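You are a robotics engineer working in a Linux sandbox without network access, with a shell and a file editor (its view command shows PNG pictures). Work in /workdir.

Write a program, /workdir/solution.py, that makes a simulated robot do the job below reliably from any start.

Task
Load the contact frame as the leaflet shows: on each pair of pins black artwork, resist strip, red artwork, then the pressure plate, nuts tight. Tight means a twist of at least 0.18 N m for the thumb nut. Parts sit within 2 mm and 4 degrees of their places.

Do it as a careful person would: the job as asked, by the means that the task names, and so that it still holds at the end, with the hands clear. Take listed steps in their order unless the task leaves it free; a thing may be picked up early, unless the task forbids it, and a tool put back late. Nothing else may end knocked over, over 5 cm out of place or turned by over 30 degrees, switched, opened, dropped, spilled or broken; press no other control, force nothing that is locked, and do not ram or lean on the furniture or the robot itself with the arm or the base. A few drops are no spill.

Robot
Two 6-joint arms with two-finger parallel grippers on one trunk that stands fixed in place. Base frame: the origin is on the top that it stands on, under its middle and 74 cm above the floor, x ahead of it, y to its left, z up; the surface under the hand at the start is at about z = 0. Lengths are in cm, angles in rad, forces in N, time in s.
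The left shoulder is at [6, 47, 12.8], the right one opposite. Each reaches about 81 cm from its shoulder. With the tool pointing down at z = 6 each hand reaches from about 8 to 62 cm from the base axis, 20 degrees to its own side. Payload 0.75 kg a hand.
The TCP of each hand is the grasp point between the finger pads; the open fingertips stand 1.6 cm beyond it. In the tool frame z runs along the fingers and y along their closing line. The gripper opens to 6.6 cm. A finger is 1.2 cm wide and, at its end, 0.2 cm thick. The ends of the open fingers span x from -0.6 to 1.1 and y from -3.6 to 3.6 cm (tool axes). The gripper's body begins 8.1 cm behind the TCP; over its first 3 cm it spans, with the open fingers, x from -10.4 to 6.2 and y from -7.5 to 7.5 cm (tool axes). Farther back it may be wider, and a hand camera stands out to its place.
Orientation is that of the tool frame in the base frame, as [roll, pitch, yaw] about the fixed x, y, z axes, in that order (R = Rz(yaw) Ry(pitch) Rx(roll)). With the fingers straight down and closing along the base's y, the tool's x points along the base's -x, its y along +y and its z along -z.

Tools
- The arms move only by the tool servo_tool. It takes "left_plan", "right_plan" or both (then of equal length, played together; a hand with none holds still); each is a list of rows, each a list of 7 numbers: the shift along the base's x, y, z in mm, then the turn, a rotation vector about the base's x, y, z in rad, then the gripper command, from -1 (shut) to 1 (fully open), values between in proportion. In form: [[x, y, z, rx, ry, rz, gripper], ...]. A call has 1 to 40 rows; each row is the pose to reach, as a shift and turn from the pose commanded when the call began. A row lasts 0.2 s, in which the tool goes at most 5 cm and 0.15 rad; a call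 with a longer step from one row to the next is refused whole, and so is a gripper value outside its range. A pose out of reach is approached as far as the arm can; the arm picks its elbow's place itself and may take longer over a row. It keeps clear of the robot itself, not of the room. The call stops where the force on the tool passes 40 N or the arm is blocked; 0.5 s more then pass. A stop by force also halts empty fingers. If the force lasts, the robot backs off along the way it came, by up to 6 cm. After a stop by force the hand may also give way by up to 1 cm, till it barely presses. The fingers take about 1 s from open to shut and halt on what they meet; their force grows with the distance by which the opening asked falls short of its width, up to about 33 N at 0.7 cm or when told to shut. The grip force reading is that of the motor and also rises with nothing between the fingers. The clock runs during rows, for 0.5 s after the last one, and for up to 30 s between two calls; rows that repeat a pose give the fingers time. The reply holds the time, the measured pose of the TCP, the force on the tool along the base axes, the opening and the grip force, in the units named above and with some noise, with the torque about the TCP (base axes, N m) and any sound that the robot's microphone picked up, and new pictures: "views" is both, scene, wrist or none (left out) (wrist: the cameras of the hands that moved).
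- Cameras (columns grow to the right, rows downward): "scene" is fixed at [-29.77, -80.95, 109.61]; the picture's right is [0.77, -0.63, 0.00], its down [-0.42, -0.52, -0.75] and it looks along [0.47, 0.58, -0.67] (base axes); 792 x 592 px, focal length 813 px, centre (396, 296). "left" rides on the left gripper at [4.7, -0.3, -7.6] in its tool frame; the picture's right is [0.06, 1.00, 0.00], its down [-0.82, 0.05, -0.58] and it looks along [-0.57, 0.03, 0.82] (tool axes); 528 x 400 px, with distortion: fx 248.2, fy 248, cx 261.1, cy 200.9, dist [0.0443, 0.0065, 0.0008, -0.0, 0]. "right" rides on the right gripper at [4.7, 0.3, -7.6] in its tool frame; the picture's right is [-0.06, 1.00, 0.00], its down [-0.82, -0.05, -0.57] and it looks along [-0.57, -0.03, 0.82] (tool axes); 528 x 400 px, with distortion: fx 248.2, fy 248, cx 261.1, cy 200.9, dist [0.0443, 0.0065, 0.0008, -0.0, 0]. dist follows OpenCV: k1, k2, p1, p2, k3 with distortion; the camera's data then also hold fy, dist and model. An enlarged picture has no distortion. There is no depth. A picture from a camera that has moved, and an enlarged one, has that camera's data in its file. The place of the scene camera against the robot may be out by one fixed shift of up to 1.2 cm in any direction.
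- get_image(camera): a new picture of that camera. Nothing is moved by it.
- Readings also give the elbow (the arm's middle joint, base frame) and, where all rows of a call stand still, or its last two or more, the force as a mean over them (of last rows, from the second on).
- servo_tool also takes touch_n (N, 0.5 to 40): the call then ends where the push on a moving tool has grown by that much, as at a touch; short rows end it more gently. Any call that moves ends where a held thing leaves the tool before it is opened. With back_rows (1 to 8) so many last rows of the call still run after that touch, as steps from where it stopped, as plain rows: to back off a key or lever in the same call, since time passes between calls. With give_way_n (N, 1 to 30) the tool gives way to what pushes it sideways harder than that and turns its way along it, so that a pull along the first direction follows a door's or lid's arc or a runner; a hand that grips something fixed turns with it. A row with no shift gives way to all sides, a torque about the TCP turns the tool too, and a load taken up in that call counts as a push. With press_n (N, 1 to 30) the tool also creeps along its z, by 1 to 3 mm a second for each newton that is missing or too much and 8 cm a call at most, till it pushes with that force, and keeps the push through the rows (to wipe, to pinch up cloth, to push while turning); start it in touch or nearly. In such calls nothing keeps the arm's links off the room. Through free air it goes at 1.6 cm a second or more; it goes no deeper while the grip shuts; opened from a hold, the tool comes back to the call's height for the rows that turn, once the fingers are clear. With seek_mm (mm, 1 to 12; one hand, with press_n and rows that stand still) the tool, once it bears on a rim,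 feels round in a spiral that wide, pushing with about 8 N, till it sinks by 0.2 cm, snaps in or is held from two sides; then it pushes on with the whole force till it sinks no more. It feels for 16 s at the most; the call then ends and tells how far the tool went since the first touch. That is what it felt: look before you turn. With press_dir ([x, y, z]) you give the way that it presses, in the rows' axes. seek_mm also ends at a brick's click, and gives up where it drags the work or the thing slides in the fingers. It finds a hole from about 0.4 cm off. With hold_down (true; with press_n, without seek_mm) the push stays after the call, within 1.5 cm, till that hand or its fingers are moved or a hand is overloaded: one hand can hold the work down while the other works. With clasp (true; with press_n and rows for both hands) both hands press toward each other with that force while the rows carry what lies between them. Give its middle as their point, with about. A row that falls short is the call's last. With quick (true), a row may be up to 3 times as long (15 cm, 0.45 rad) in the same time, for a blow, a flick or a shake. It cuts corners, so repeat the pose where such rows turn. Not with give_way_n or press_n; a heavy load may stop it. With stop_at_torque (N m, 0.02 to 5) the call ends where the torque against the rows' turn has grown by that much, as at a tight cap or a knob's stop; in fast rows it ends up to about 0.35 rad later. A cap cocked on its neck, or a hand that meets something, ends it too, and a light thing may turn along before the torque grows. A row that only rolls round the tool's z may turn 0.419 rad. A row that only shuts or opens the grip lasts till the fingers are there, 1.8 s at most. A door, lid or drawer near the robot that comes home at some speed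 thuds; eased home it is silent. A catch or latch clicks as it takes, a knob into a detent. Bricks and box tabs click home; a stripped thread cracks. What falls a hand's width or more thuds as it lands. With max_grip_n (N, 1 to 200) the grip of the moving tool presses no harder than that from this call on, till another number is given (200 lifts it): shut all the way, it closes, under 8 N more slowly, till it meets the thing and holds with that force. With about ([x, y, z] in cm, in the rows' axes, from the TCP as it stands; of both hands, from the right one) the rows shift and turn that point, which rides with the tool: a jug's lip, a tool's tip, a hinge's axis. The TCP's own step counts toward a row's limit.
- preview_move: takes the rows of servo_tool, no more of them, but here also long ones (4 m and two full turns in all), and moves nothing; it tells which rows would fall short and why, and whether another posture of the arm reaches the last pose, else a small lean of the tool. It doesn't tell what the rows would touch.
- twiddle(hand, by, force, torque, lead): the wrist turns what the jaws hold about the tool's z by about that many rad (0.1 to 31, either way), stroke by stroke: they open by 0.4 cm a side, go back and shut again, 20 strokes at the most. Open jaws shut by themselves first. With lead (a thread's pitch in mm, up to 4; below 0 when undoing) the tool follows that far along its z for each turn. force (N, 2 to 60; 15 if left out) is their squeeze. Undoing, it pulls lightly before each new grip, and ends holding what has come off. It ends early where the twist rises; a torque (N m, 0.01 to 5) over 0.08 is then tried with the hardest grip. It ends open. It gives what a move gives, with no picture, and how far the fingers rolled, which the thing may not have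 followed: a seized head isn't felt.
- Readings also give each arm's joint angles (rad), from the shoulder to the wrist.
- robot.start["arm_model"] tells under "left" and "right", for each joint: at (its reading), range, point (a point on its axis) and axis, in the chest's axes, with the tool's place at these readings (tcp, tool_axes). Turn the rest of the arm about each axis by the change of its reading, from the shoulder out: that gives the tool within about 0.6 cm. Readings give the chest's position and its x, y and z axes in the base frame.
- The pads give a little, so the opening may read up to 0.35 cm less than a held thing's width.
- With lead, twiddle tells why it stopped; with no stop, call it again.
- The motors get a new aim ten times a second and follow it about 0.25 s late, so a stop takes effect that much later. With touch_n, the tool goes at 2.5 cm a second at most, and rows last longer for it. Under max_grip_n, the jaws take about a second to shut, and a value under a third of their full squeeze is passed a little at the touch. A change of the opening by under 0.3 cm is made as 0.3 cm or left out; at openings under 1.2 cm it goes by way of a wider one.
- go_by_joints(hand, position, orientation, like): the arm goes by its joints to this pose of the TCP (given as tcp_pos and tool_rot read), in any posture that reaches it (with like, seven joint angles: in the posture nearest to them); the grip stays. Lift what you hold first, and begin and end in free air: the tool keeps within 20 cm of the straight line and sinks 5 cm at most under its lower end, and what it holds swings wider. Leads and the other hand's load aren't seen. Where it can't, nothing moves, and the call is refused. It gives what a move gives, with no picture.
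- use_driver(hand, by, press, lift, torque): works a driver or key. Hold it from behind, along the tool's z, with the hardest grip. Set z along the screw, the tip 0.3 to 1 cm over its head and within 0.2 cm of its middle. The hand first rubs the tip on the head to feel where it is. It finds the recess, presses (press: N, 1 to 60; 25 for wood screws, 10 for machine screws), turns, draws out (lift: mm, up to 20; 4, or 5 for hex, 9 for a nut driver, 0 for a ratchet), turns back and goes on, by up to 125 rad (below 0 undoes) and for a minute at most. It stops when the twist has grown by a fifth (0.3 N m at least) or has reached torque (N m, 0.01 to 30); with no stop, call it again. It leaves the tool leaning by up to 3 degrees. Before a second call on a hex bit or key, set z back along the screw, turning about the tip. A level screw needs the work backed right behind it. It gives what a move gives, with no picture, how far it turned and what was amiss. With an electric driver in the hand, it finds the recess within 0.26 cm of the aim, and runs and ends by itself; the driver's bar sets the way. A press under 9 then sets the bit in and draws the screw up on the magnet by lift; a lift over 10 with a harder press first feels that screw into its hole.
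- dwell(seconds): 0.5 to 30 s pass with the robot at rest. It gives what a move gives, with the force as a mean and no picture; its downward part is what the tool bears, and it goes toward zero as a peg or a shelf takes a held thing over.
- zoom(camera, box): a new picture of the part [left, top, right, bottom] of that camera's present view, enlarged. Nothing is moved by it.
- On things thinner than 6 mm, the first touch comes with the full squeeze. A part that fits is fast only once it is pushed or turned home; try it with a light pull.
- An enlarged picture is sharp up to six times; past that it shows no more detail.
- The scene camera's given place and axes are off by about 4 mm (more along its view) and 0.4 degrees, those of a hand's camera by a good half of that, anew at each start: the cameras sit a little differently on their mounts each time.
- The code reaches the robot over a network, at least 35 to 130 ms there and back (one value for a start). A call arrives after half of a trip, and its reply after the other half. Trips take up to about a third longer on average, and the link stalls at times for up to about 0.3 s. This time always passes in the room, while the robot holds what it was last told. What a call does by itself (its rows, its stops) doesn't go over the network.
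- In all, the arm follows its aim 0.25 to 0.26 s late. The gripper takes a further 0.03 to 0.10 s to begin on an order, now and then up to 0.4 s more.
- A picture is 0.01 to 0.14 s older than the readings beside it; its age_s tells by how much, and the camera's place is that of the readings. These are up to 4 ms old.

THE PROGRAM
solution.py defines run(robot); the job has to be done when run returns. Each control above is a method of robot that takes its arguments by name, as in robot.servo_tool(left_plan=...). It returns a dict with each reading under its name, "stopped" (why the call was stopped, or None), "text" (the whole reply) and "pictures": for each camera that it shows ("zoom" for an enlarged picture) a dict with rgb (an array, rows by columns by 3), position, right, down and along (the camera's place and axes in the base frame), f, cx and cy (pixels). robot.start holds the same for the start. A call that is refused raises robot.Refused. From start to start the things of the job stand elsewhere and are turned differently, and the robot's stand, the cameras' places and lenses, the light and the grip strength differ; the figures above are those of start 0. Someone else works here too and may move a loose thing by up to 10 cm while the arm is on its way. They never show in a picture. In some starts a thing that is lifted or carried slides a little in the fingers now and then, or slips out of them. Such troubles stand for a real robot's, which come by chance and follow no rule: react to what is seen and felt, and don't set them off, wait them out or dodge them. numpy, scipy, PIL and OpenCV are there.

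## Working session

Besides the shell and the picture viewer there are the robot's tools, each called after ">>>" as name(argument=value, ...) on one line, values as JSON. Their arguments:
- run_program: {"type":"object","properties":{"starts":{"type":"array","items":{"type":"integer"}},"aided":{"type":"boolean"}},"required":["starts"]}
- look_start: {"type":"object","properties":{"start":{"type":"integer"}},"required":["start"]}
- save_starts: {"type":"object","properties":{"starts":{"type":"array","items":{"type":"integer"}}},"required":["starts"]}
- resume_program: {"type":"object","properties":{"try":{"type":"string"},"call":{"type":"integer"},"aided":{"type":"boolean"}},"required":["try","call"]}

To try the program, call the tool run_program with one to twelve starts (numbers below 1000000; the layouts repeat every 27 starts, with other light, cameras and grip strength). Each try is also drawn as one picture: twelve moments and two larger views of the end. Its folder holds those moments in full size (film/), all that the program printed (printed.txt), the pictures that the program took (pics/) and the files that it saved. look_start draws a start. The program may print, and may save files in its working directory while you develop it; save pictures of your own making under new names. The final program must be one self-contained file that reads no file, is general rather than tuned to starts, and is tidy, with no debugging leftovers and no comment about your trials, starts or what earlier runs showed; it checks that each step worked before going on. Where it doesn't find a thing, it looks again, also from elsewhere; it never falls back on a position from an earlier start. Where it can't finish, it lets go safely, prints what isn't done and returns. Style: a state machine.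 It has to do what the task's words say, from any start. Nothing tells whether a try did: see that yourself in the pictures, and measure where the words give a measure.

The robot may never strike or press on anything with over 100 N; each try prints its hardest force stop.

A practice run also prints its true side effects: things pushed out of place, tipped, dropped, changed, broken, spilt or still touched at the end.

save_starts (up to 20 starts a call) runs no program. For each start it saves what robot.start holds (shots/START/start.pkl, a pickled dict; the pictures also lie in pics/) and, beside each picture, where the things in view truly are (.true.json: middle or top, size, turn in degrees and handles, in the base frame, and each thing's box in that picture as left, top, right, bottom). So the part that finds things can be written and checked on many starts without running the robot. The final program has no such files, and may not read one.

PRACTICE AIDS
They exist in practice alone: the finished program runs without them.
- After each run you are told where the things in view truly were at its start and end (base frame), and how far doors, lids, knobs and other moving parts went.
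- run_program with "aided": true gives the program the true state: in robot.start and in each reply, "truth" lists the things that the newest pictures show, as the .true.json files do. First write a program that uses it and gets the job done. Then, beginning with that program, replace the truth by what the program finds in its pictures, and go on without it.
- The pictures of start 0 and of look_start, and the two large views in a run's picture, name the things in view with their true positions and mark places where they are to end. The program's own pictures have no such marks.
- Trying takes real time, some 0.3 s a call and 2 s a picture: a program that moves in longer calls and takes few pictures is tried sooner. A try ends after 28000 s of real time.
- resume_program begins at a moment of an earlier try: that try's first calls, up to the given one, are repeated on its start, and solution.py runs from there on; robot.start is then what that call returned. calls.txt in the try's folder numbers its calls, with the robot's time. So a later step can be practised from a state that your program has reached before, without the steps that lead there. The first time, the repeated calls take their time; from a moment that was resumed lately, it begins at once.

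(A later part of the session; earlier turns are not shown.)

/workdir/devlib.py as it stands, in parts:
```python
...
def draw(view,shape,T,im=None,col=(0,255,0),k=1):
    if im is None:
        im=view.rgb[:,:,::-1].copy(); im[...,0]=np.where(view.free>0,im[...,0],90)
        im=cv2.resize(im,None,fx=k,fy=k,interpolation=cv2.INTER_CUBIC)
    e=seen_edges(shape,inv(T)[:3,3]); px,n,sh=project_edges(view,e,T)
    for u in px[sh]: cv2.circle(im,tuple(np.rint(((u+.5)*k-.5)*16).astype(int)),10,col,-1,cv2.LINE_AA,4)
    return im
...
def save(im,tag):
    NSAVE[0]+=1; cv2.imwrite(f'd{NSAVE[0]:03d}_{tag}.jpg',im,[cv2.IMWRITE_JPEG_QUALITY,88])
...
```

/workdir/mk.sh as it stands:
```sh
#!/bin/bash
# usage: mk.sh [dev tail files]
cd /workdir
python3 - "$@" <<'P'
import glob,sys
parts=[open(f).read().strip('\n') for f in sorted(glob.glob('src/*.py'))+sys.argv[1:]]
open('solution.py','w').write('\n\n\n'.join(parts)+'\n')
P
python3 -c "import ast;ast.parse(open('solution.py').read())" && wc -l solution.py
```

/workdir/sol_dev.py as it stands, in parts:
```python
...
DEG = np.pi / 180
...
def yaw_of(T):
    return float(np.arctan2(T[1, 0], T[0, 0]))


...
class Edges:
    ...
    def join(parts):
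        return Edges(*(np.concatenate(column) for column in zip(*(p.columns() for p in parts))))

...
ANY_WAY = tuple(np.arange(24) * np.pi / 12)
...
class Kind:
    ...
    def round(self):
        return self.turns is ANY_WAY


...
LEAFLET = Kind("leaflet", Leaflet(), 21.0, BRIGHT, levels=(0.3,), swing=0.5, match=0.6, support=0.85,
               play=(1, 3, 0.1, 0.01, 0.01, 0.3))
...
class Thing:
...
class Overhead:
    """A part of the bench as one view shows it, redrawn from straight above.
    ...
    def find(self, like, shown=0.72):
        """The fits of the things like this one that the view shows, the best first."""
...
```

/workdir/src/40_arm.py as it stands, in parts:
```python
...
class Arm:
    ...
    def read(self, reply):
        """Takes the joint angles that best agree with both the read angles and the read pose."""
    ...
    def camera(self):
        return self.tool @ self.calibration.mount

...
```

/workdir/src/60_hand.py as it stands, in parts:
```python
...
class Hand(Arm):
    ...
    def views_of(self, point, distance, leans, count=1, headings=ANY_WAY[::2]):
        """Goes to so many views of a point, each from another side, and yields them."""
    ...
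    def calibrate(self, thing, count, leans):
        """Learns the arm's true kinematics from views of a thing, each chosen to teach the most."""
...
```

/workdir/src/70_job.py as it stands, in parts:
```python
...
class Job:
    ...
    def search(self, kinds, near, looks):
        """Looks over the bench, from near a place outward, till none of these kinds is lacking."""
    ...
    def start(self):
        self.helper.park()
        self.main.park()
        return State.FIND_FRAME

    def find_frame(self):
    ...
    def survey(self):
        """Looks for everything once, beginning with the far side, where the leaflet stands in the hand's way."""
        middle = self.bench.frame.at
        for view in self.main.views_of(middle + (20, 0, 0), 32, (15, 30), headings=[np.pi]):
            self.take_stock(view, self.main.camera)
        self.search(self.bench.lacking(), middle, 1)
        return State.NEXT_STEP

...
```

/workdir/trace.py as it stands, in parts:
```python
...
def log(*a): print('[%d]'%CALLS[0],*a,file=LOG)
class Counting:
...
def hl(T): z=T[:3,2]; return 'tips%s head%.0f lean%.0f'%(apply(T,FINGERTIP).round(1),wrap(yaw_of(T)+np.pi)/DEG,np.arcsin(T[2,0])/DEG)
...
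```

View /workdir/runs/108_start263/film.png

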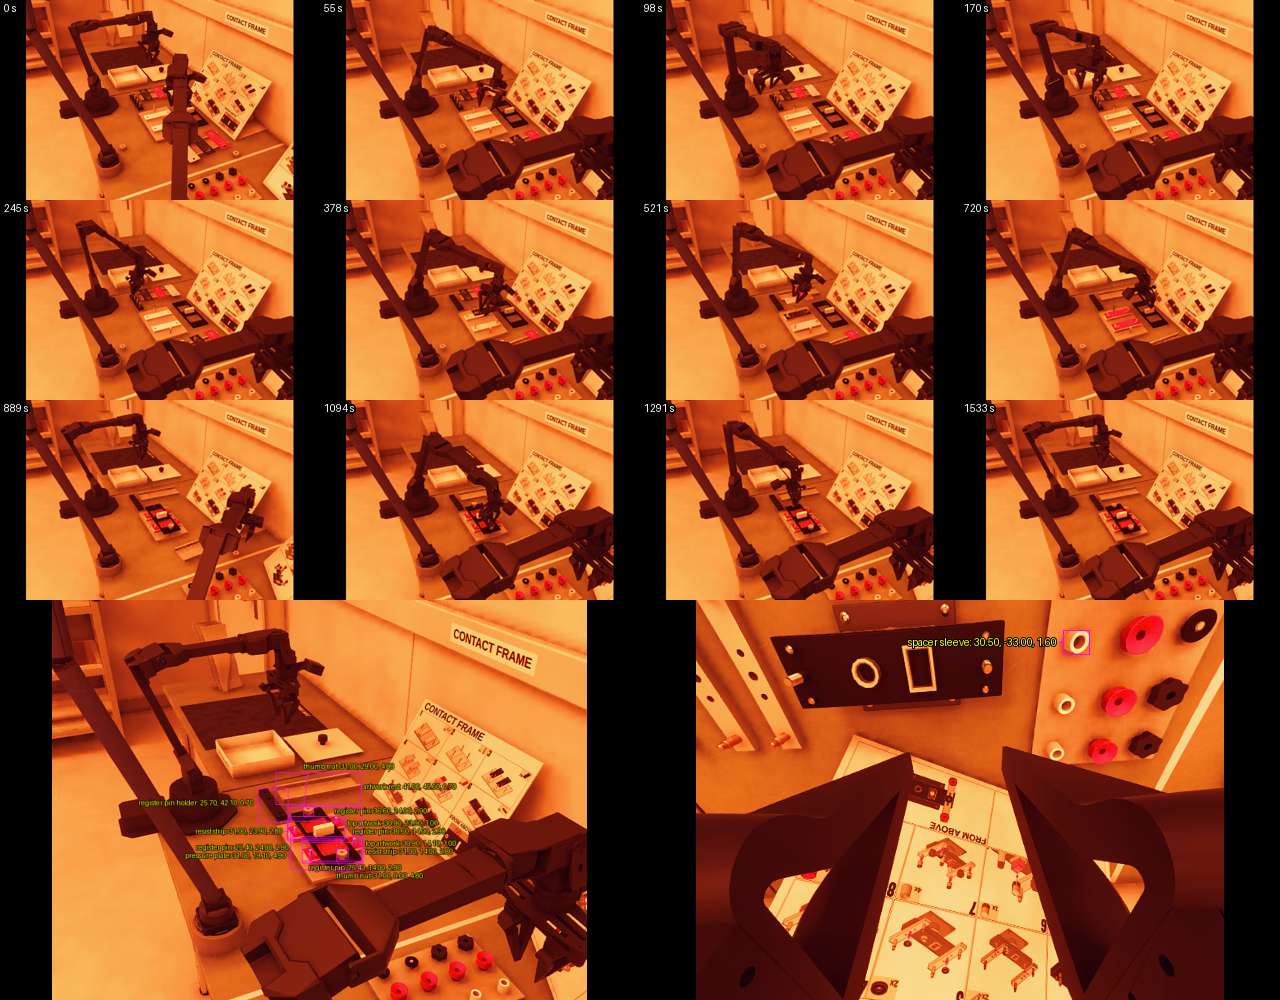

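```bash
cd /workdir && cat src/35_search.py && sed -n '/^class Leaflet/,/^class /p' src/30_shapes.py && cat devlib.py | head -40
```

```text
# ---------------------------------------------------------------------------
# Searching a picture for a shape that may lie anywhere on the bench
# ---------------------------------------------------------------------------


def colours_inside(view, shape, T):
    """The colours just inside a shape's outline, and how red the picture's bright parts are."""
    edges = seen_edges(shape, inv(T)[:3, 3])
    edges = edges.only((edges.tone == edges.tone[0]).all(1) & (np.abs(edges.along[:, 2]) < 0.1))
    edges = edges.only(project_edges(view, edges, T)[2])
    pixels = view.pixels(apply(T, edges.at + 0.45 * edges.inward))
    colours = view.sample(pixels[None])[0] if len(pixels) else np.full((1, 3), np.nan)
    return colours, np.percentile(view.rgb[::4, ::4, 0], 90)


def colour_of(view, shape, T):
    """Whether the picture is dark, red or bright just inside a shape's outline."""
    colours, light = colours_inside(view, shape, T)
    red, green, blue = np.median(colours, axis=0)
    if red < 0.75 * light:
        return DARK if green < 0.4 * red + 6 else None
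    if green < 0.55 * red and blue > 0.85 * green - 22:
        return RED
    return BRIGHT if green > 0.44 * red else None


def is_partly_dark(view, shape, T):
    colours, light = colours_inside(view, shape, T)
    return np.mean(colours[:, 0] < 0.6 * light) > 0.15


def at_rest(kind, camera, fit):
    """The pose that a fit gives, laid flat along the line of sight where that agrees with it."""
    T, eye = camera @ fit.T, camera[:3, 3]
    top = apply(T, (0, 0, kind.height))
    doubt = norm(top - eye) if kind.holds else np.inf
    for rest in kind.rests:
        if abs(T[2, 3] - rest) < 0.03 * doubt and tilt_of(T) < 0.004 * doubt:
            top = eye + (top - eye) * (eye[2] - rest - kind.height) / (eye[2] - top[2])
            return flat_pose(*top[:2], rest, yaw_of(T))
    return T


class Overhead:
    """A part of the bench as one view shows it, redrawn from straight above.

    With askew, parts are also sought that have fallen onto other things.
    """
    STEP, WAYS = 0.2, 24
    RISE = 2.6
    TUMBLES = [shift(z=z) @ pose(R=rot(np.array(tilt) * DEG)) for z in (0.0, RISE / 2, RISE)
               for tilt in ((0, 0, 0), (20, 0, 0), (-20, 0, 0), (0, 14, 0), (0, -14, 0))]

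    def __init__(self, view, camera, middle, half, askew=False):
        self.view, self.camera, self.askew = view, camera, askew
        spans = [np.arange(centre - half, centre + half, self.STEP) for centre in middle[:2]]
        self.grid = np.stack(np.meshgrid(*spans), -1)
        self.levels = {}

    def level(self, height):
        """Colour slopes along x and y of what lies at this height, and where the view shows it."""
        if height not in self.levels:
            points = apply(inv(self.camera), np.insert(self.grid, 2, height, axis=2))
            pixels = self.view.pixels(points)
            image = self.view.sample(pixels)
            slopes = [cv2.Sobel(image, cv2.CV_32F, dx, 1 - dx) / 8 for dx in (1, 0)]
            self.levels[height] = slopes, self.view.shows(pixels) & (points[..., 2] > 1)
        return self.levels[height]

    def edge_map(self, heights, tone, way):
        """From 0 to 1: is there such an edge nearby, with its inside toward this way?"""
        angle, maps = way * 2 * np.pi / self.WAYS, []
        cos, sin = np.float32(np.cos(angle)), np.float32(np.sin(angle))
        for height in heights:
            (dx, dy), shown = self.level(height)
            across, along = dx * cos + dy * sin, dy * cos - dx * sin
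            if any(tone):
                across, along = across @ np.float32(tone), np.abs(along @ np.float32(tone))
            else:
                across, along = (np.sqrt((v * v) @ np.ones(3, np.float32)) for v in (across, along))
            strength = np.maximum(across - 1.5 * along, 0)
            maps.append(np.where(shown, strength / (strength + 2 + 0.5 * along), np.float32(0.25)))
        return cv2.dilate(np.max(maps, axis=0), np.ones((2, 2), np.uint8))

    def matches(self, like):
        """The poses at which the level edges of a thing like this match best."""
        kind, edges = like.kind, seen_edges(like.shape, 1000 * Z_AXIS)
        level = np.flatnonzero(np.abs(edges.along[:, 2]) < 0.1)
        edges = edges.only(level[::max(1, len(level) // 60)])
        heights, match = kind.levels, kind.match
        if self.askew and kind.holds:
            heights, match = heights + (heights[-1] + self.RISE,), 0.8 * match
        pad, (rows, columns) = int(kind.size / self.STEP) + 2, self.grid.shape[:2]
        best, best_yaw, maps = np.zeros((rows, columns), np.float32), np.zeros((rows, columns)), {}
        for yaw in yaw_of(like.T) + np.linspace(-kind.swing, kind.swing, int(5 * kind.swing * kind.size) + 1):
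            turned, score = edges.placed(turn(Z_AXIS, yaw)), np.zeros_like(best)
            ways = np.arctan2(turned.inward[:, 1], turned.inward[:, 0]) * self.WAYS / (2 * np.pi)
            cells = np.rint(turned.at[:, :2] / self.STEP).astype(int) + pad
            for (x, y), tone, way in zip(cells, edges.tone, np.rint(ways).astype(int) % self.WAYS):
                key = (tuple(tone), way)
                if key not in maps:
                    maps[key] = np.pad(self.edge_map(heights, *key), pad, constant_values=0.25)
                score += maps[key][y:y + rows, x:x + columns]
            best_yaw[score > best] = yaw
            best = np.maximum(best, score)
        for _ in range(8):
            row, column = np.unravel_index(best.argmax(), best.shape)
            if best[row, column] > match * len(edges.at):
                yield flat_pose(*self.grid[row, column], np.mean(kind.rests), best_yaw[row, column])
            cv2.circle(best, (int(column), int(row)), int(2.0 / self.STEP), 0, -1)

    def find(self, like, shown=0.72):
        """The fits of the things like this one that the view shows, the best first."""
        kind, reach = like.kind, max(0.6, 0.25 * like.kind.size - 3)
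        starts = self.TUMBLES if self.askew and kind.holds else []
        starts = starts[::5] if kind.round else starts
        fits = [best_fit([self.view], like.shape, inv(self.camera) @ T, kind.play, reach, starts)
                for T in self.matches(like)]
        fits = sorted((fit for fit in fits if fit.support > kind.support and fit.shown > shown / 2),
                      key=lambda fit: -fit.support)

        def stands_alone(k):
            sight = unit(fits[k].T[:3, 3])
            return all(norm(np.cross(other.T[:3, 3], sight)) > 0.5 * kind.size + 1 for other in fits[:k])

        return [fit for k, fit in enumerate(fits) if fit.shown > shown and fit.spread < 0.5 and stands_alone(k)
                and kind.colour in (None, colour_of(self.view, like.shape, fit.T))]

    def things(self, kind, needed):
        """All things of a kind that the view shows. Pins are sought in the sockets of their holder."""
        if kind is not PIN:
            return [Thing(kind, at_rest(kind, self.camera, fit), spread=fit.spread)
                    for fit in self.find(Thing(kind, np.eye(4)))]
        found = []
        for holder in self.things(HOLDER, 1):
            pins = [Thing(PIN, holder.T @ shift(*at), spread=holder.spread) for at in Holder.sockets]
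            fits = [fit_shape([self.view], pin.shape, inv(self.camera) @ pin.T, 0.15 * np.array(PIN.play), 0.3)
                    for pin in pins]
            pins = [pin for pin, fit in zip(pins, fits)
                    if fit.confirms(0.7, 0.6) and colour_of(self.view, pin.shape, fit.T) is BRIGHT]
            found += [holder] + pins if len(pins) >= min(needed, 2) else []
        return found
class Leaflet:
    """The board that leans back along x, with its origin in the middle of its lower edge."""
    face = shift(z=0.3) @ turn(Y_AXIS, 30 * DEG)
    solids = [block((0.3, 0), (0.3, 21.0), (0, 29.7)).placed(face)]

    def edges(self, eye):
        parts = [line((0, -21, 0), (0, 21, 0), Z_AXIS, BRIGHT, step=0.5)]
        parts += [line((0, y, 0), (0, y, 5), -y * Y_AXIS / 21, BRIGHT, step=0.25) for y in (-21, 21)]
        return Edges.join(parts).placed(self.face)
# ---- development helpers (not in the final program)
import pickle, time, sys
np.set_printoptions(suppress=True,linewidth=200,precision=2)
def draw(view,shape,T,im=None,col=(0,255,0),k=1):
    if im is None:
        im=view.rgb[:,:,::-1].copy(); im[...,0]=np.where(view.free>0,im[...,0],90)
        im=cv2.resize(im,None,fx=k,fy=k,interpolation=cv2.INTER_CUBIC)
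    e=seen_edges(shape,inv(T)[:3,3]); px,n,sh=project_edges(view,e,T)
    for u in px[sh]: cv2.circle(im,tuple(np.rint(((u+.5)*k-.5)*16).astype(int)),10,col,-1,cv2.LINE_AA,4)
    return im
NSAVE=[0]
def save(im,tag):
    NSAVE[0]+=1; cv2.imwrite(f'd{NSAVE[0]:03d}_{tag}.jpg',im,[cv2.IMWRITE_JPEG_QUALITY,88])
def show(T): return '%s %s'%(T[:3,3],rot_vector(T[:3,:3])/DEG)
def extra(r): return [l for l in r['text'].split('\n') if l and not l.startswith(('left_','right_','chest','t:','left joints allow','right joints allow','truth'))]
```

```bash
cd /workdir && grep -v preview runs/108_start255/log.txt | grep -v "things *$" | grep -v first_allowed | awk '/held thing left/{f=1} f' | cut -c1-170 | head -48
```

```text
[359] REPLY stopped in row 10 (left hand): the held thing left the tool; the commanded pose is now the measured one []
[359] RECOVER t=419 left ('resist strip', (0, -5.0, 2.6999999999999997)) 
[359] TROUBLE the left hand stopped: stopped in row 10 (left hand): the held thing left the tool; the commanded pose is now the measured one
[361]    set_fingers (1.5, None) -> 1.48 tips[30.8   5.78  9.72]
[361] FIND_PART t=422 left ('resist strip', (0, -5.0, 2.6999999999999997)) 
[365]    things resist strip(25.3,4.4,0.00|-0) resist strip(48.6,43.3,1.40|-88)
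[365] PICK t=426 left ('resist strip', (0, -5.0, 2.6999999999999997)) resist strip(25.3,4.4,0.00|-0)
[366] SLIDE_OUT t=426 left ('resist strip', (0, -5.0, 2.6999999999999997)) resist strip(25.3,4.4,0.00|-0)
[368]    set_fingers (0, 15.0) -> 4.21 tips[32.81  6.93 23.58]
[368]    RISE [-0.   -0.02  0.28] sides [-1.06 -0.84  0.26  0.99  0.88 -0.18] fric [ 3.5 17.3  8.3  2.3  4.8  2.2]
[371]    settle miss 0.06 0.18
[377] FIND_PART t=443 left ('resist strip', (0, -5.0, 2.6999999999999997)) 
[382]    things resist strip(17.3,4.5,0.00|-1)
[382] PICK t=449 left ('resist strip', (0, -5.0, 2.6999999999999997)) resist strip(17.3,4.5,0.00|-1)
[386]    fit d067 Strip s1.00 v1.00 d19 [ 0.03 -0.01 -0.04] [ 0.27 -0.74  0.01]
[389]    fit d068 Strip s1.00 v1.00 d12 [ 0.02 -0.03  0.01] [ 0.07 -0.45  0.02]
[390]    settle miss 0.14 0.06
[398]    settle miss 0.10 0.25
[398]       go [ 0.04 -0.09  0.27] dq[-1.3 -4.8 -1.7  2.8  1.7  2.5] lead[  5.2  22.   -0.7 -13.   -7.6   9. ] q[1.16 0.53 1.58 0.41 1.23 1.06]
[398]       go [ 0.05 -0.07  0.25] dq[-1.2 -5.3 -0.2  1.9  0.2  7.7] lead[ 12.2  22.5  -2.2 -16.9  -6.    3.8] q[1.16 0.53 1.58 0.41 1.23 1.06]
[398]       go [ 0.05 -0.07  0.27] dq[-0.5 -6.3  0.1  0.2 -0.3  9.5] lead[ 11.5  23.4  -6.5 -15.2  -3.2   2. ] q[1.16 0.53 1.58 0.41 1.23 1.06]
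[398]       go [ 0.06 -0.08  0.27] dq[-0.3 -6.4  0.1 -0.3 -0.5  9.7] lead[  9.5  23.5  -6.7 -13.5  -2.7   1.8] q[1.16 0.53 1.58 0.4  1.23 1.06]
[398]       go [ 0.05 -0.08  0.27] dq[-0.2 -6.3  0.  -0.2 -0.6  9.7] lead[  9.4  23.5  -6.9 -13.3  -2.1   1.8] q[1.16 0.53 1.58 0.4  1.23 1.06]
[398]       go [ 0.06 -0.1   0.25] dq[ 0.1 -5.1 -1.5 -1.4 -0.  10. ] lead[  9.1  22.3  -5.5 -12.   -2.1   1.5] q[1.16 0.53 1.58 0.4  1.23 1.06]
[398]       go [ 0.06 -0.08  0.24] dq[ 0.3 -5.  -1.5 -1.8  0.5  9.7] lead[ 8.8 22.2 -0.9 -8.4 -2.6  1.7] q[1.16 0.53 1.58 0.4  1.23 1.06]
[398]       go [ 0.05 -0.08  0.25] dq[ 0.2 -4.8 -2.1 -1.8  1.7  9.8] lead[ 8.6 22.  -0.3 -8.5 -4.3  1.7] q[1.16 0.53 1.58 0.4  1.23 1.06]
[399]    set_fingers (0, 15.0) -> 4.99 tips[15.42  4.36  0.26]
[404]    fit d069 Strip s0.99 v0.92 d11 [ 0.03 -0.01 -0.  ] [ 0.12 -0.35  0.26]
[404] PLACE t=471 left ('resist strip', (0, -5.0, 2.6999999999999997)) 
[409]    fit d070 Strip s0.94 v0.92 d11 [-0.01  0.   -0.02] [-0.24 -0.29  0.08]
[409]    fit d071 Frame s0.90 v0.27 d22 [-0.02  0.04  0.  ] [ 0.01  0.01 -0.17]
[412]    fit d072 Strip s0.97 v0.92 d11 [-0.03 -0.   -0.03] [ 0.27 -0.5  -0.12]
[412]    fit d073 Frame s0.83 v0.22 d17 [0.   0.06 0.03] [-0.02  0.03  0.17]
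[416]    settle miss 0.05 0.00
[416]       go [ 0.02 -0.07  0.13] dq[ 0.8 -0.  -4.7  0.1  4.3  5.3] lead[  3.5   7.8  19.7 -10.8 -23.3   2.4] q[0.78 0.44 1.55 0.33 1.46 0.76]
[416]       go [ 0.07 -0.02  0.03] dq[-2.   0.6 -2.   1.9  0.7  2.3] lead[  5.7  -2.1  19.6 -13.7 -22.4   2.1] q[0.77 0.44 1.55 0.33 1.46 0.75]
[416]       go [ 0.02  0.03 -0.11] dq[-1.8  1.   2.8  2.  -3.6 -4.4] lead[ 12.6 -30.1  15.6 -17.2 -18.3   7.7] q[0.77 0.44 1.56 0.33 1.45 0.75]
[416]       go [-0.04 -0.02 -0.  ] dq[ 0.1 -1.9  3.1  2.  -3.3  0.4] lead[ 11.8 -27.9  -2.6 -18.3  -8.7   9.1] q[0.78 0.44 1.56 0.33 1.45 0.75]
[417]    dip 0.75 mark[[-5.68, -4.99, 4.28], [5.52, -4.97, 4.18]]
[418]    dip 0.43 mark[[-5.73, -5.0, 3.88], [5.47, -4.95, 3.73]]
[420]    fit d074 Strip s0.83 v0.92 d11 [-0.02  0.01 -0.01] [-0.23 -0.1   0.03]
[422]    set_fingers (6.2, None) -> 6.2 tips[29.22 14.5   3.61]
[423] CHECK t=490 left ('resist strip', (0, -5.0, 2.6999999999999997)) 
[425]    fit d075 Strip s0.89 v1.00 d15 [-0.1   0.03 -0.12] [-0.   -1.35 -0.02]
[425] FIND_PART t=491 left ('resist strip', (0, 5.0, 2.6999999999999997)) 
[425] PICK t=491 left ('resist strip', (0, 5.0, 2.6999999999999997)) resist strip(48.6,43.3,1.40|-88)
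[430]    fit d076 Strip s1.00 v1.00 d18 [-0.1   0.22 -0.02] [-0.07 -0.19 -0.06]
[433]    fit d077 Strip s1.00 v1.00 d12 [-0.01 -0.02  0.02] [ 0.12 -0.15  0.01]
```

```bash
cd /workdir && grep -v preview runs/108_start255/log.txt | grep -v "things *$" | grep -v first_allowed | grep -v " go " | awk '/^\[423\]/{f=1} f' | cut -c1-150 | grep -E "^\[[0-9]+\] [A-Z]|Strip|Plate|dip|seated" | head -64
```

```text
[423] CHECK t=490 left ('resist strip', (0, -5.0, 2.6999999999999997)) 
[425]    fit d075 Strip s0.89 v1.00 d15 [-0.1   0.03 -0.12] [-0.   -1.35 -0.02]
[425] FIND_PART t=491 left ('resist strip', (0, 5.0, 2.6999999999999997)) 
[425] PICK t=491 left ('resist strip', (0, 5.0, 2.6999999999999997)) resist strip(48.6,43.3,1.40|-88)
[430]    fit d076 Strip s1.00 v1.00 d18 [-0.1   0.22 -0.02] [-0.07 -0.19 -0.06]
[433]    fit d077 Strip s1.00 v1.00 d12 [-0.01 -0.02  0.02] [ 0.12 -0.15  0.01]
[441]    fit d078 Strip s0.98 v0.91 d10 [ 0.12 -0.02 -0.07] [ 0.17 -0.34 -0.16]
[441] PLACE t=508 left ('resist strip', (0, 5.0, 2.6999999999999997)) 
[446]    fit d079 Strip s0.92 v0.91 d10 [-0.02  0.01 -0.02] [-0.11 -0.47  0.02]
[449]    fit d081 Strip s0.96 v0.91 d10 [-0.02  0.   -0.03] [ 0.1  -0.41 -0.05]
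[453]    dip 0.74 mark[[-5.69, 5.08, 4.07], [5.51, 5.07, 3.87]]
[455]    fit d083 Strip s0.88 v0.91 d10 [-0.02  0.   -0.02] [-0.12 -0.15  0.01]
[458] CHECK t=526 left ('resist strip', (0, 5.0, 2.6999999999999997)) 
[460]    fit d084 Strip s0.91 v1.00 d14 [-0.02 -0.09 -0.07] [ 0.15 -0.78  0.36]
[460] FIND_PART t=527 left ('red artwork', (0, -5.0, 2.9)) 
[460] PICK t=527 left ('red artwork', (0, -5.0, 2.9)) red artwork(48.5,-1.7,1.40|-87)
[465]    fit d085 Strip s0.89 v1.00 d18 [-0.02 -0.03 -0.16] [-2.07  0.11  0.02]
[468]    fit d086 Strip s0.85 v1.00 d11 [-0.05  0.04 -0.07] [-1.13 -0.05  0.  ]
[482]    fit d087 Strip s0.77 v0.90 d10 [0.14 0.05 0.03] [-0.57 -0.21 -2.3 ]
[482] PLACE t=550 left ('red artwork', (0, -5.0, 2.9)) 
[487]    fit d088 Strip s0.78 v0.90 d10 [-0.02  0.01 -0.01] [ 0.8  -0.24 -0.07]
[490]    fit d090 Strip s0.68 v0.90 d10 [ 0.01 -0.   -0.02] [-0.43  0.05  0.03]
[492]    dip 0.74 mark[[5.56, -4.87, 4.11], [-5.64, -4.94, 4.23]]
[494]    fit d092 Strip s0.70 v0.90 d10 [0.01 0.   0.  ] [-0.14  0.15 -0.02]
[497] CHECK t=567 left ('red artwork', (0, -5.0, 2.9)) 
[499]    fit d093 Strip s0.76 v1.00 d14 [-0.07  0.07 -0.02] [ 1.39 -0.76  0.28]
[499] FIND_PART t=568 left ('red artwork', (0, 5.0, 2.9)) 
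[499] PICK t=568 left ('red artwork', (0, 5.0, 2.9)) red artwork(40.8,43.0,1.40|-88)
[504]    fit d094 Strip s0.89 v1.00 d18 [ 0.    0.06 -0.19] [0.85 0.61 0.63]
[507]    fit d095 Strip s0.85 v1.00 d12 [-0.05  0.04 -0.08] [ 0.07  0.45 -0.  ]
[515]    fit d096 Strip s0.76 v0.91 d10 [-0.08  0.   -0.04] [-0.08  0.59  0.16]
[515] PLACE t=584 left ('red artwork', (0, 5.0, 2.9)) 
[520]    fit d097 Strip s0.73 v0.91 d10 [0.   0.01 0.01] [-0.07  0.05 -0.02]
[523]    fit d099 Strip s0.72 v0.90 d10 [ 0.01 -0.   -0.  ] [-0.1   0.16  0.08]
[525]    dip 0.77 mark[[5.48, 5.07, 3.94], [-5.72, 5.07, 4.14]]
[527]    fit d101 Strip s0.66 v0.91 d10 [0.   0.   0.01] [ 0.2  -0.04 -0.05]
[530] CHECK t=602 left ('red artwork', (0, 5.0, 2.9)) 
[532]    fit d102 Strip s0.74 v1.00 d14 [-0.01  0.04 -0.06] [-0.17 -0.52 -0.36]
[532] FIND_PART t=603 left ('pressure plate', (0, 0, 3.1999999999999997)) 
[532] PICK t=603 left ('pressure plate', (0, 0, 3.1999999999999997)) pressure plate(48.7,21.6,0.00|1)
[537]    fit d103 Plate s0.95 v0.71 d19 [ 0.01 -0.02  0.03] [-0.05 -0.2  -0.11]
[540]    fit d104 Plate s0.93 v0.66 d14 [0.02 0.04 0.03] [ 0.05 -0.48  0.06]
[547]    fit d105 Plate s0.82 v0.43 d12 [0.06 0.   0.11] [-0.17 -0.69  0.24]
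[547] PLACE t=620 left ('pressure plate', (0, 0, 3.1999999999999997)) 
[552] INJECTED DROP pressure plate [40.86 20.44  8.96]
[552] RECOVER t=628 left ('pressure plate', (0, 0, 3.1999999999999997)) 
[552] TROUBLE dropped at [41. 20.  9.]
[554] FIND_PART t=631 left ('pressure plate', (0, 0, 3.1999999999999997)) 
[558] PICK t=634 left ('pressure plate', (0, 0, 3.1999999999999997)) pressure plate(40.2,20.4,2.21|-91)
[562]    fit d106 Plate s0.94 v0.65 d17 [-0.24 -0.05  0.49] [-2.17  0.81 -0.77]
[565]    fit d107 Plate s0.94 v0.64 d14 [0.01 0.   0.  ] [ 0.01  0.22 -0.02]
[573]    fit d108 Plate s0.93 v0.42 d11 [-0.06  0.01  0.11] [0.41 0.55 0.03]
[573] PLACE t=651 left ('pressure plate', (0, 0, 3.1999999999999997)) 
[578]    fit d109 Plate s0.97 v0.42 d11 [ 0.01  0.   -0.  ] [-0.04 -0.09 -0.02]
[581]    fit d111 Plate s0.93 v0.42 d11 [ 0. -0.  0.] [ 0.04 -0.11 -0.02]
[586]    dip 0.67 mark[[-0.03, -10.07, 5.09], [-0.0, 9.93, 5.12]]
[587]    dip 0.50 mark[[-0.07, -10.05, 4.55], [-0.04, 9.95, 4.71]]
[589]    fit d113 Plate s0.90 v0.42 d11 [ 0.  0. -0.] [-0.29  0.03 -0.03]
[594] CHECK t=674 left ('pressure plate', (0, 0, 3.1999999999999997)) 
[596]    fit d114 Plate s0.72 v0.63 d15 [-0.12  0.03 -0.29] [-1.01  0.04 -0.57]
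[596] FIND_PART t=675 left ('thumb nut', (0, -10.0, 4.0)) 
[596] PICK t=675 left ('thumb nut', (0, -10.0, 4.0)) thumb nut(26.2,-13.7,0.00|-0)
[614] PLACE t=693 left ('thumb nut', (0, -10.0, 4.0)) 
[629]    dip 1.05 mark[[0.0, -9.98, 5.26]]
```

View /workdir/runs/108_start255/film.png

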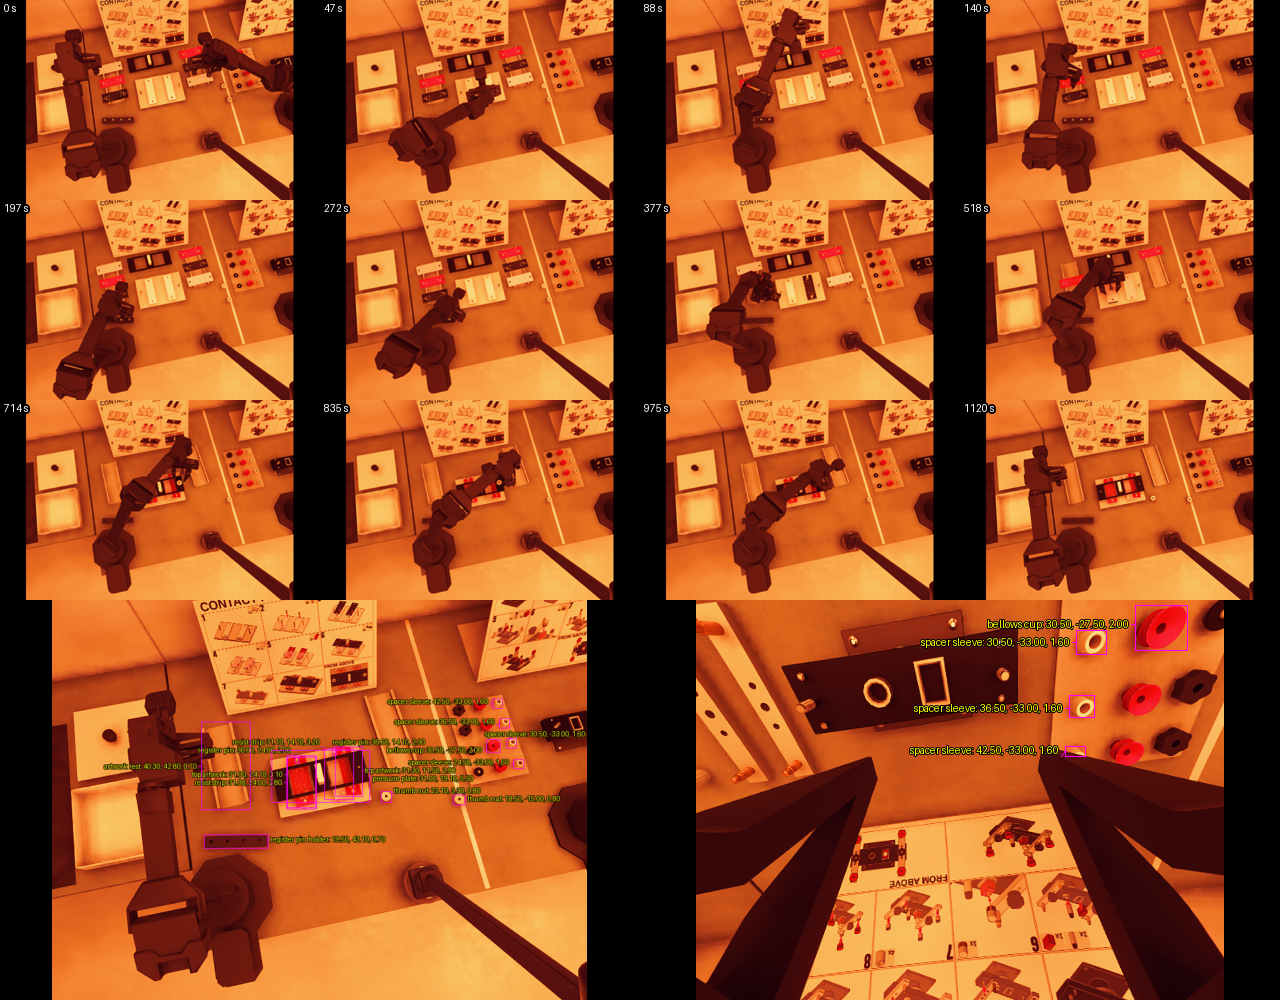

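```bash
cd /workdir && for s in 233 261; do echo == $s; grep -v preview runs/108_start$s/log.txt | grep -v "things *$" | grep -v " go " | awk '/INJECTED/{f=1} f' | grep -vE "FIND_PART|RECOVER|RISE" | awk '/first_allowed/{ if (last ~ /PICK|SLIDE/) print; last=$0; next } {print; last=$0}' | cut -c1-140 | sed "s/left ('[a-z ]*', ([-0-9., ]*))//" | head -42; done
```

```text
== 233
[250] INJECTED DROP black artwork [30.39 12.27 10.57]
[250] TROUBLE dropped at [30. 12. 11.]
[252]    set_fingers (2.55, None) -> 2.5 tips[28.31 12.13 10.19]
[252] CHECK t=279  
[254]    fit d046 Strip s0.37 v0.75 d18 [-0.13 -0.2  -0.39] [-0.35 -2.   -0.8 ]
[254]    sight RAISED the black artwork is not seen at [30.  13.5  2.4]
[254]    sees_seated NO
[258]    fit d047 Strip s0.49 v0.95 d18 [ 0.05 -0.27 -0.66] [-0.12 -1.57  0.4 ]
[258]    sight RAISED the black artwork is not seen at [30.  13.5  2.4]
[258]    sees_seated NO
[262]    fit d048 Strip s0.41 v0.95 d18 [ 0.09 -0.22 -0.37] [-0.41  1.57  0.39]
[262]    sight RAISED the black artwork is not seen at [30.  13.5  2.4]
[262]    sees_seated NO
[266]    fit d049 Strip s0.52 v1.00 d18 [ 0.09 -0.27 -0.68] [ 0.35 -0.56  0.  ]
[266]    sight RAISED the black artwork is not seen at [30.  13.5  2.4]
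[266]    sees_seated NO
[266] TROUBLE the black artwork is not in its place
[271]    things black artwork(31.4,11.0,1.94|-6)
[271] PICK t=302  black artwork(31.4,11.0,1.94|-6)
[272]    first_allowed left n2 k0 cost5.1 tips[33.4 11.1  1.2] head164 lean16
[272] SLIDE_OUT t=302  black artwork(31.4,11.0,1.94|-6)
[273]    first_allowed left n10 k0 cost2.6 tips[27.9 11.3  3.5] head-60 lean20
[274]    set_fingers (0, 15.0) -> 4.55 tips[30.33 12.42 21.88]
[276]    settle miss 0.06 0.04
[285]    things black artwork(31.5,11.0,1.55|-10)
[285] PICK t=321  black artwork(31.5,11.0,1.55|-10)
[286]    first_allowed left n1 k0 cost5.0 tips[33.5 10.8  0.8] head161 lean17
[286] SLIDE_OUT t=321  black artwork(31.5,11.0,1.55|-10)
[287]    first_allowed left n1 k0 cost4.2 tips[27.9 10.4  2.8] head60 lean0
[288]    set_fingers (0, 15.0) -> 4.6 tips[23.17 11.96 22.17]
[290]    settle miss 0.06 0.13
[299]    things black artwork(31.7,11.0,1.05|-7)
[303]    things black artwork(31.5,11.0,1.55|-7)
[307]    things black artwork(31.5,11.1,1.50|-7) black artwork(30.6,43.6,1.40|92)
[311]    things black artwork(31.5,11.0,1.85|-6) black artwork(30.6,43.7,1.40|92)
[315]    things black artwork(31.6,10.9,1.88|-7)
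[319]    things black artwork(31.5,11.2,1.74|-7)
[320]    things black artwork(30.6,43.6,1.40|-88) black artwork(32.6,11.8,1.40|-8)
[324]    things black artwork(31.5,11.1,1.92|-7)
[328]    things black artwork(31.1,10.9,1.75|-7)
[332]    things black artwork(58.4,3.4,1.31|84)
[336]    things black artwork(30.6,43.6,1.40|-89)
== 261
[329] INJECTED DROP resist strip [30.23 10.75 10.45]
[329] TROUBLE dropped at [30. 11. 10.]
[331]    set_fingers (2.51, None) -> 2.52 tips[28.44 10.04  9.61]
[335]    things resist strip(48.3,43.3,1.40|79) resist strip(29.3,12.9,2.76|12)
[335] PICK t=357  resist strip(29.3,12.9,2.76|12)
[336]    first_allowed left n7 k0 cost2.6 tips[27.3 12.5  2.3] head17 lean18
[339]    fit d064 Strip s0.99 v1.00 d17 [ 0.02 -0.   -0.08] [-11.72   0.67   0.01]
[342]    fit d065 Strip s0.92 v1.00 d12 [-0.01 -0.02 -0.02] [-0.29  0.34  0.08]
[343]    settle miss 0.02 0.06
[346]    settle RAISED the left hand is held off [28.1 12.6  3.7]
[346] TROUBLE the left hand is held off [28.1 12.6  3.7]
[353]    things resist strip(29.3,13.0,2.82|13)
[353] PICK t=379  resist strip(29.3,13.0,2.82|13)
[354]    first_allowed left n11 k0 cost3.7 tips[34.3 14.2  2.7] head15 lean27
[354] SLIDE_OUT t=379  resist strip(29.3,13.0,2.82|13)
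[354] TROUBLE the resist strip at [29.3 13.   2.8] cannot be reached
[359]    things resist strip(48.3,43.3,1.40|79) resist strip(29.2,12.9,2.76|13)
[363]    things resist strip(29.3,12.9,2.76|13)
[367]    things resist strip(29.3,13.1,3.00|12)
[371]    things resist strip(29.3,13.0,2.85|13)
[375]    things resist strip(29.1,13.0,2.94|13)
[379]    things resist strip(29.3,12.9,2.82|12)
[380]    things resist strip(30.3,14.1,1.40|12) resist strip(48.4,43.5,1.40|80)
[389]    things resist strip(29.3,13.1,2.42|12)
[397]    things resist strip(29.3,13.2,2.81|13)
[406]    things resist strip(48.4,43.4,1.40|79)
[407]    things resist strip(30.4,14.1,1.40|13) resist strip(48.4,43.5,1.40|80)
[411]    things resist strip(29.3,13.0,2.91|13)
[419]    things resist strip(48.4,43.4,1.40|79) resist strip(29.3,13.0,2.89|13)
[427]    things resist strip(48.3,43.4,1.40|79)
[432]    things resist strip(30.4,14.1,1.40|13) resist strip(48.4,43.5,1.40|80)
[436]    things resist strip(29.3,12.9,2.80|12)
[448]    things resist strip(48.4,43.4,1.40|79)
[456]    things resist strip(29.3,13.0,2.48|12)
[457]    things resist strip(30.4,14.1,1.40|13)
[469]    things resist strip(29.4,12.9,2.72|13)
[482]    things resist strip(30.4,14.1,1.40|13) resist strip(48.4,43.5,1.40|80)
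[495]    things resist strip(29.2,13.3,2.90|12)
[499]    things resist strip(48.4,43.4,1.40|79)
[503]    things resist strip(48.4,43.4,1.40|79) resist strip(28.5,11.6,1.40|12)
[507]    things resist strip(48.4,43.4,1.40|79)
[508]    things resist strip(30.4,14.1,1.40|13) resist strip(48.4,43.5,1.40|80)
```

```bash
cd /workdir && cat > /tmp/e.py <<'E'
import glob,re,os,collections
seen={}
n=0
for f in sorted(glob.glob('runs/*/log.txt')):
    run=int(f.split('/')[1].split('_')[0])
    if run<70: continue
    L=open(f).read().split('\n'); 
    if len(L)<300: continue
    n+=1
    ok=os.path.exists(f.replace('log','printed')) and 'loaded and its nuts' in open(f.replace('log','printed')).read()
    st=f.split('start')[1].split('/')[0]
    for i,l in enumerate(L):
        if 'TROUBLE' in l and ('held thing left' in l or 'has left the fingers' in l):
            part=re.search(r"\('([a-z ]+)'",L[i-1])
            tips=next((re.search(r'tips\[(.*?)\]',x).group(1) for x in L[i:i+4] if 'set_fingers' in x and 'tips' in x),None)
            seen.setdefault(st,[]).append((run,part and part.group(1),tips and ' '.join(tips.split()),ok))
print(n,len({f.split('start')[1] for f in glob.glob('runs/*/log.txt') if int(f.split('/')[1].split('_')[0])>=70}))
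for k,v in seen.items(): print(k,v[-1],len(v))
E
python3 /tmp/e.py
```

```text
147 139
89 (79, 'resist strip', '49.99 32.95 3.18', True) 2
100 (80, 'resist strip', '33.02 -4.52 9.71', True) 1
102 (80, 'resist strip', '48.45 44.7 9.2', True) 1
105 (80, None, '32.03 9.65 4.53', True) 1
116 (81, 'resist strip', '32.85 -6.95 4.58', True) 1
118 (81, 'black artwork', '38.94 -5.92 5.03', True) 1
136 (83, 'black artwork', '29.85 27.81 9.83', False) 1
139 (83, 'black artwork', '40.43 -8.34 10.08', True) 1
141 (83, 'red artwork', '41.52 41.53 3.15', True) 2
154 (87, 'black artwork', '42.69 -3.63 10.21', True) 1
170 (89, 'resist strip', '29.82 12.33 10.18', True) 1
177 (89, 'red artwork', '40.33 -9.06 3.4', True) 2
190 (90, 'pressure plate', '41.39 19.52 10.75', True) 2
265 (93, 'red artwork', '35.16 12.38 4.28', True) 2
346 (102, 'black artwork', '47.26 -4.95 5.25', True) 3
200 (102, 'black artwork', '30.56 39.57 9.3', True) 2
211 (102, 'red artwork', '49.83 -11.53 10.', True) 1
400 (105, 'red artwork', '20.48 8.78 2.02', True) 3
195 (105, 'resist strip', '48.2 44.38 9.3', True) 1
206 (105, 'resist strip', '48.75 46.11 9.28', True) 1
229 (105, 'red artwork', '40.6 42.78 3.05', True) 1
247 (108, 'black artwork', '35.05 41.67 9.12', True) 1
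252 (108, 'resist strip', '47.04 38.48 2.25', True) 1
255 (108, 'resist strip', '30.8 5.78 9.72', False) 1
```

```bash
cd /workdir && cat > x_leaf.py <<'E'
# ---- neighbour leaflet (development only)
def run(robot):
    j=Job(Counting(robot)); j.start(); j.find_frame(); j.calibrate(); j.survey()
    g=j.bench.frame.at-(31,19,0); h=j.main
    for point,dist,leans,heads in (((50,-35,0),50,(-25,-10),[-np.pi/3]),((50,-35,0),50,(-25,-10),[-np.pi/2]),((50,-30,0),42,(-25,-10,5),ANY_WAY[::2])):
        for view in h.views_of(np.array(point,float),dist,leans,headings=heads):
            t0=time.process_time()
            fits=Overhead(view,h.camera,np.array([50.,-40,0]),35).find(Thing(LEAFLET,np.eye(4)),shown=0.3)
            print(hl(h.tool),[('%s yaw%.1f s%.2f v%.2f sp%.2f'%(((h.camera@f.T)[:3,3]-g).round(1),yaw_of(h.camera@f.T)/DEG,f.support,f.shown,f.spread)) for f in fits],'%.1fs'%(time.process_time()-t0))
            im=view.rgb[:,:,::-1].copy()
            for f in fits: im=draw(view,LEAFLET.shape,f.T,im)
            save(im,'leaf')
E
./mk.sh devlib.py trace.py x_leaf.py
```

```text
2235 solution.py
```

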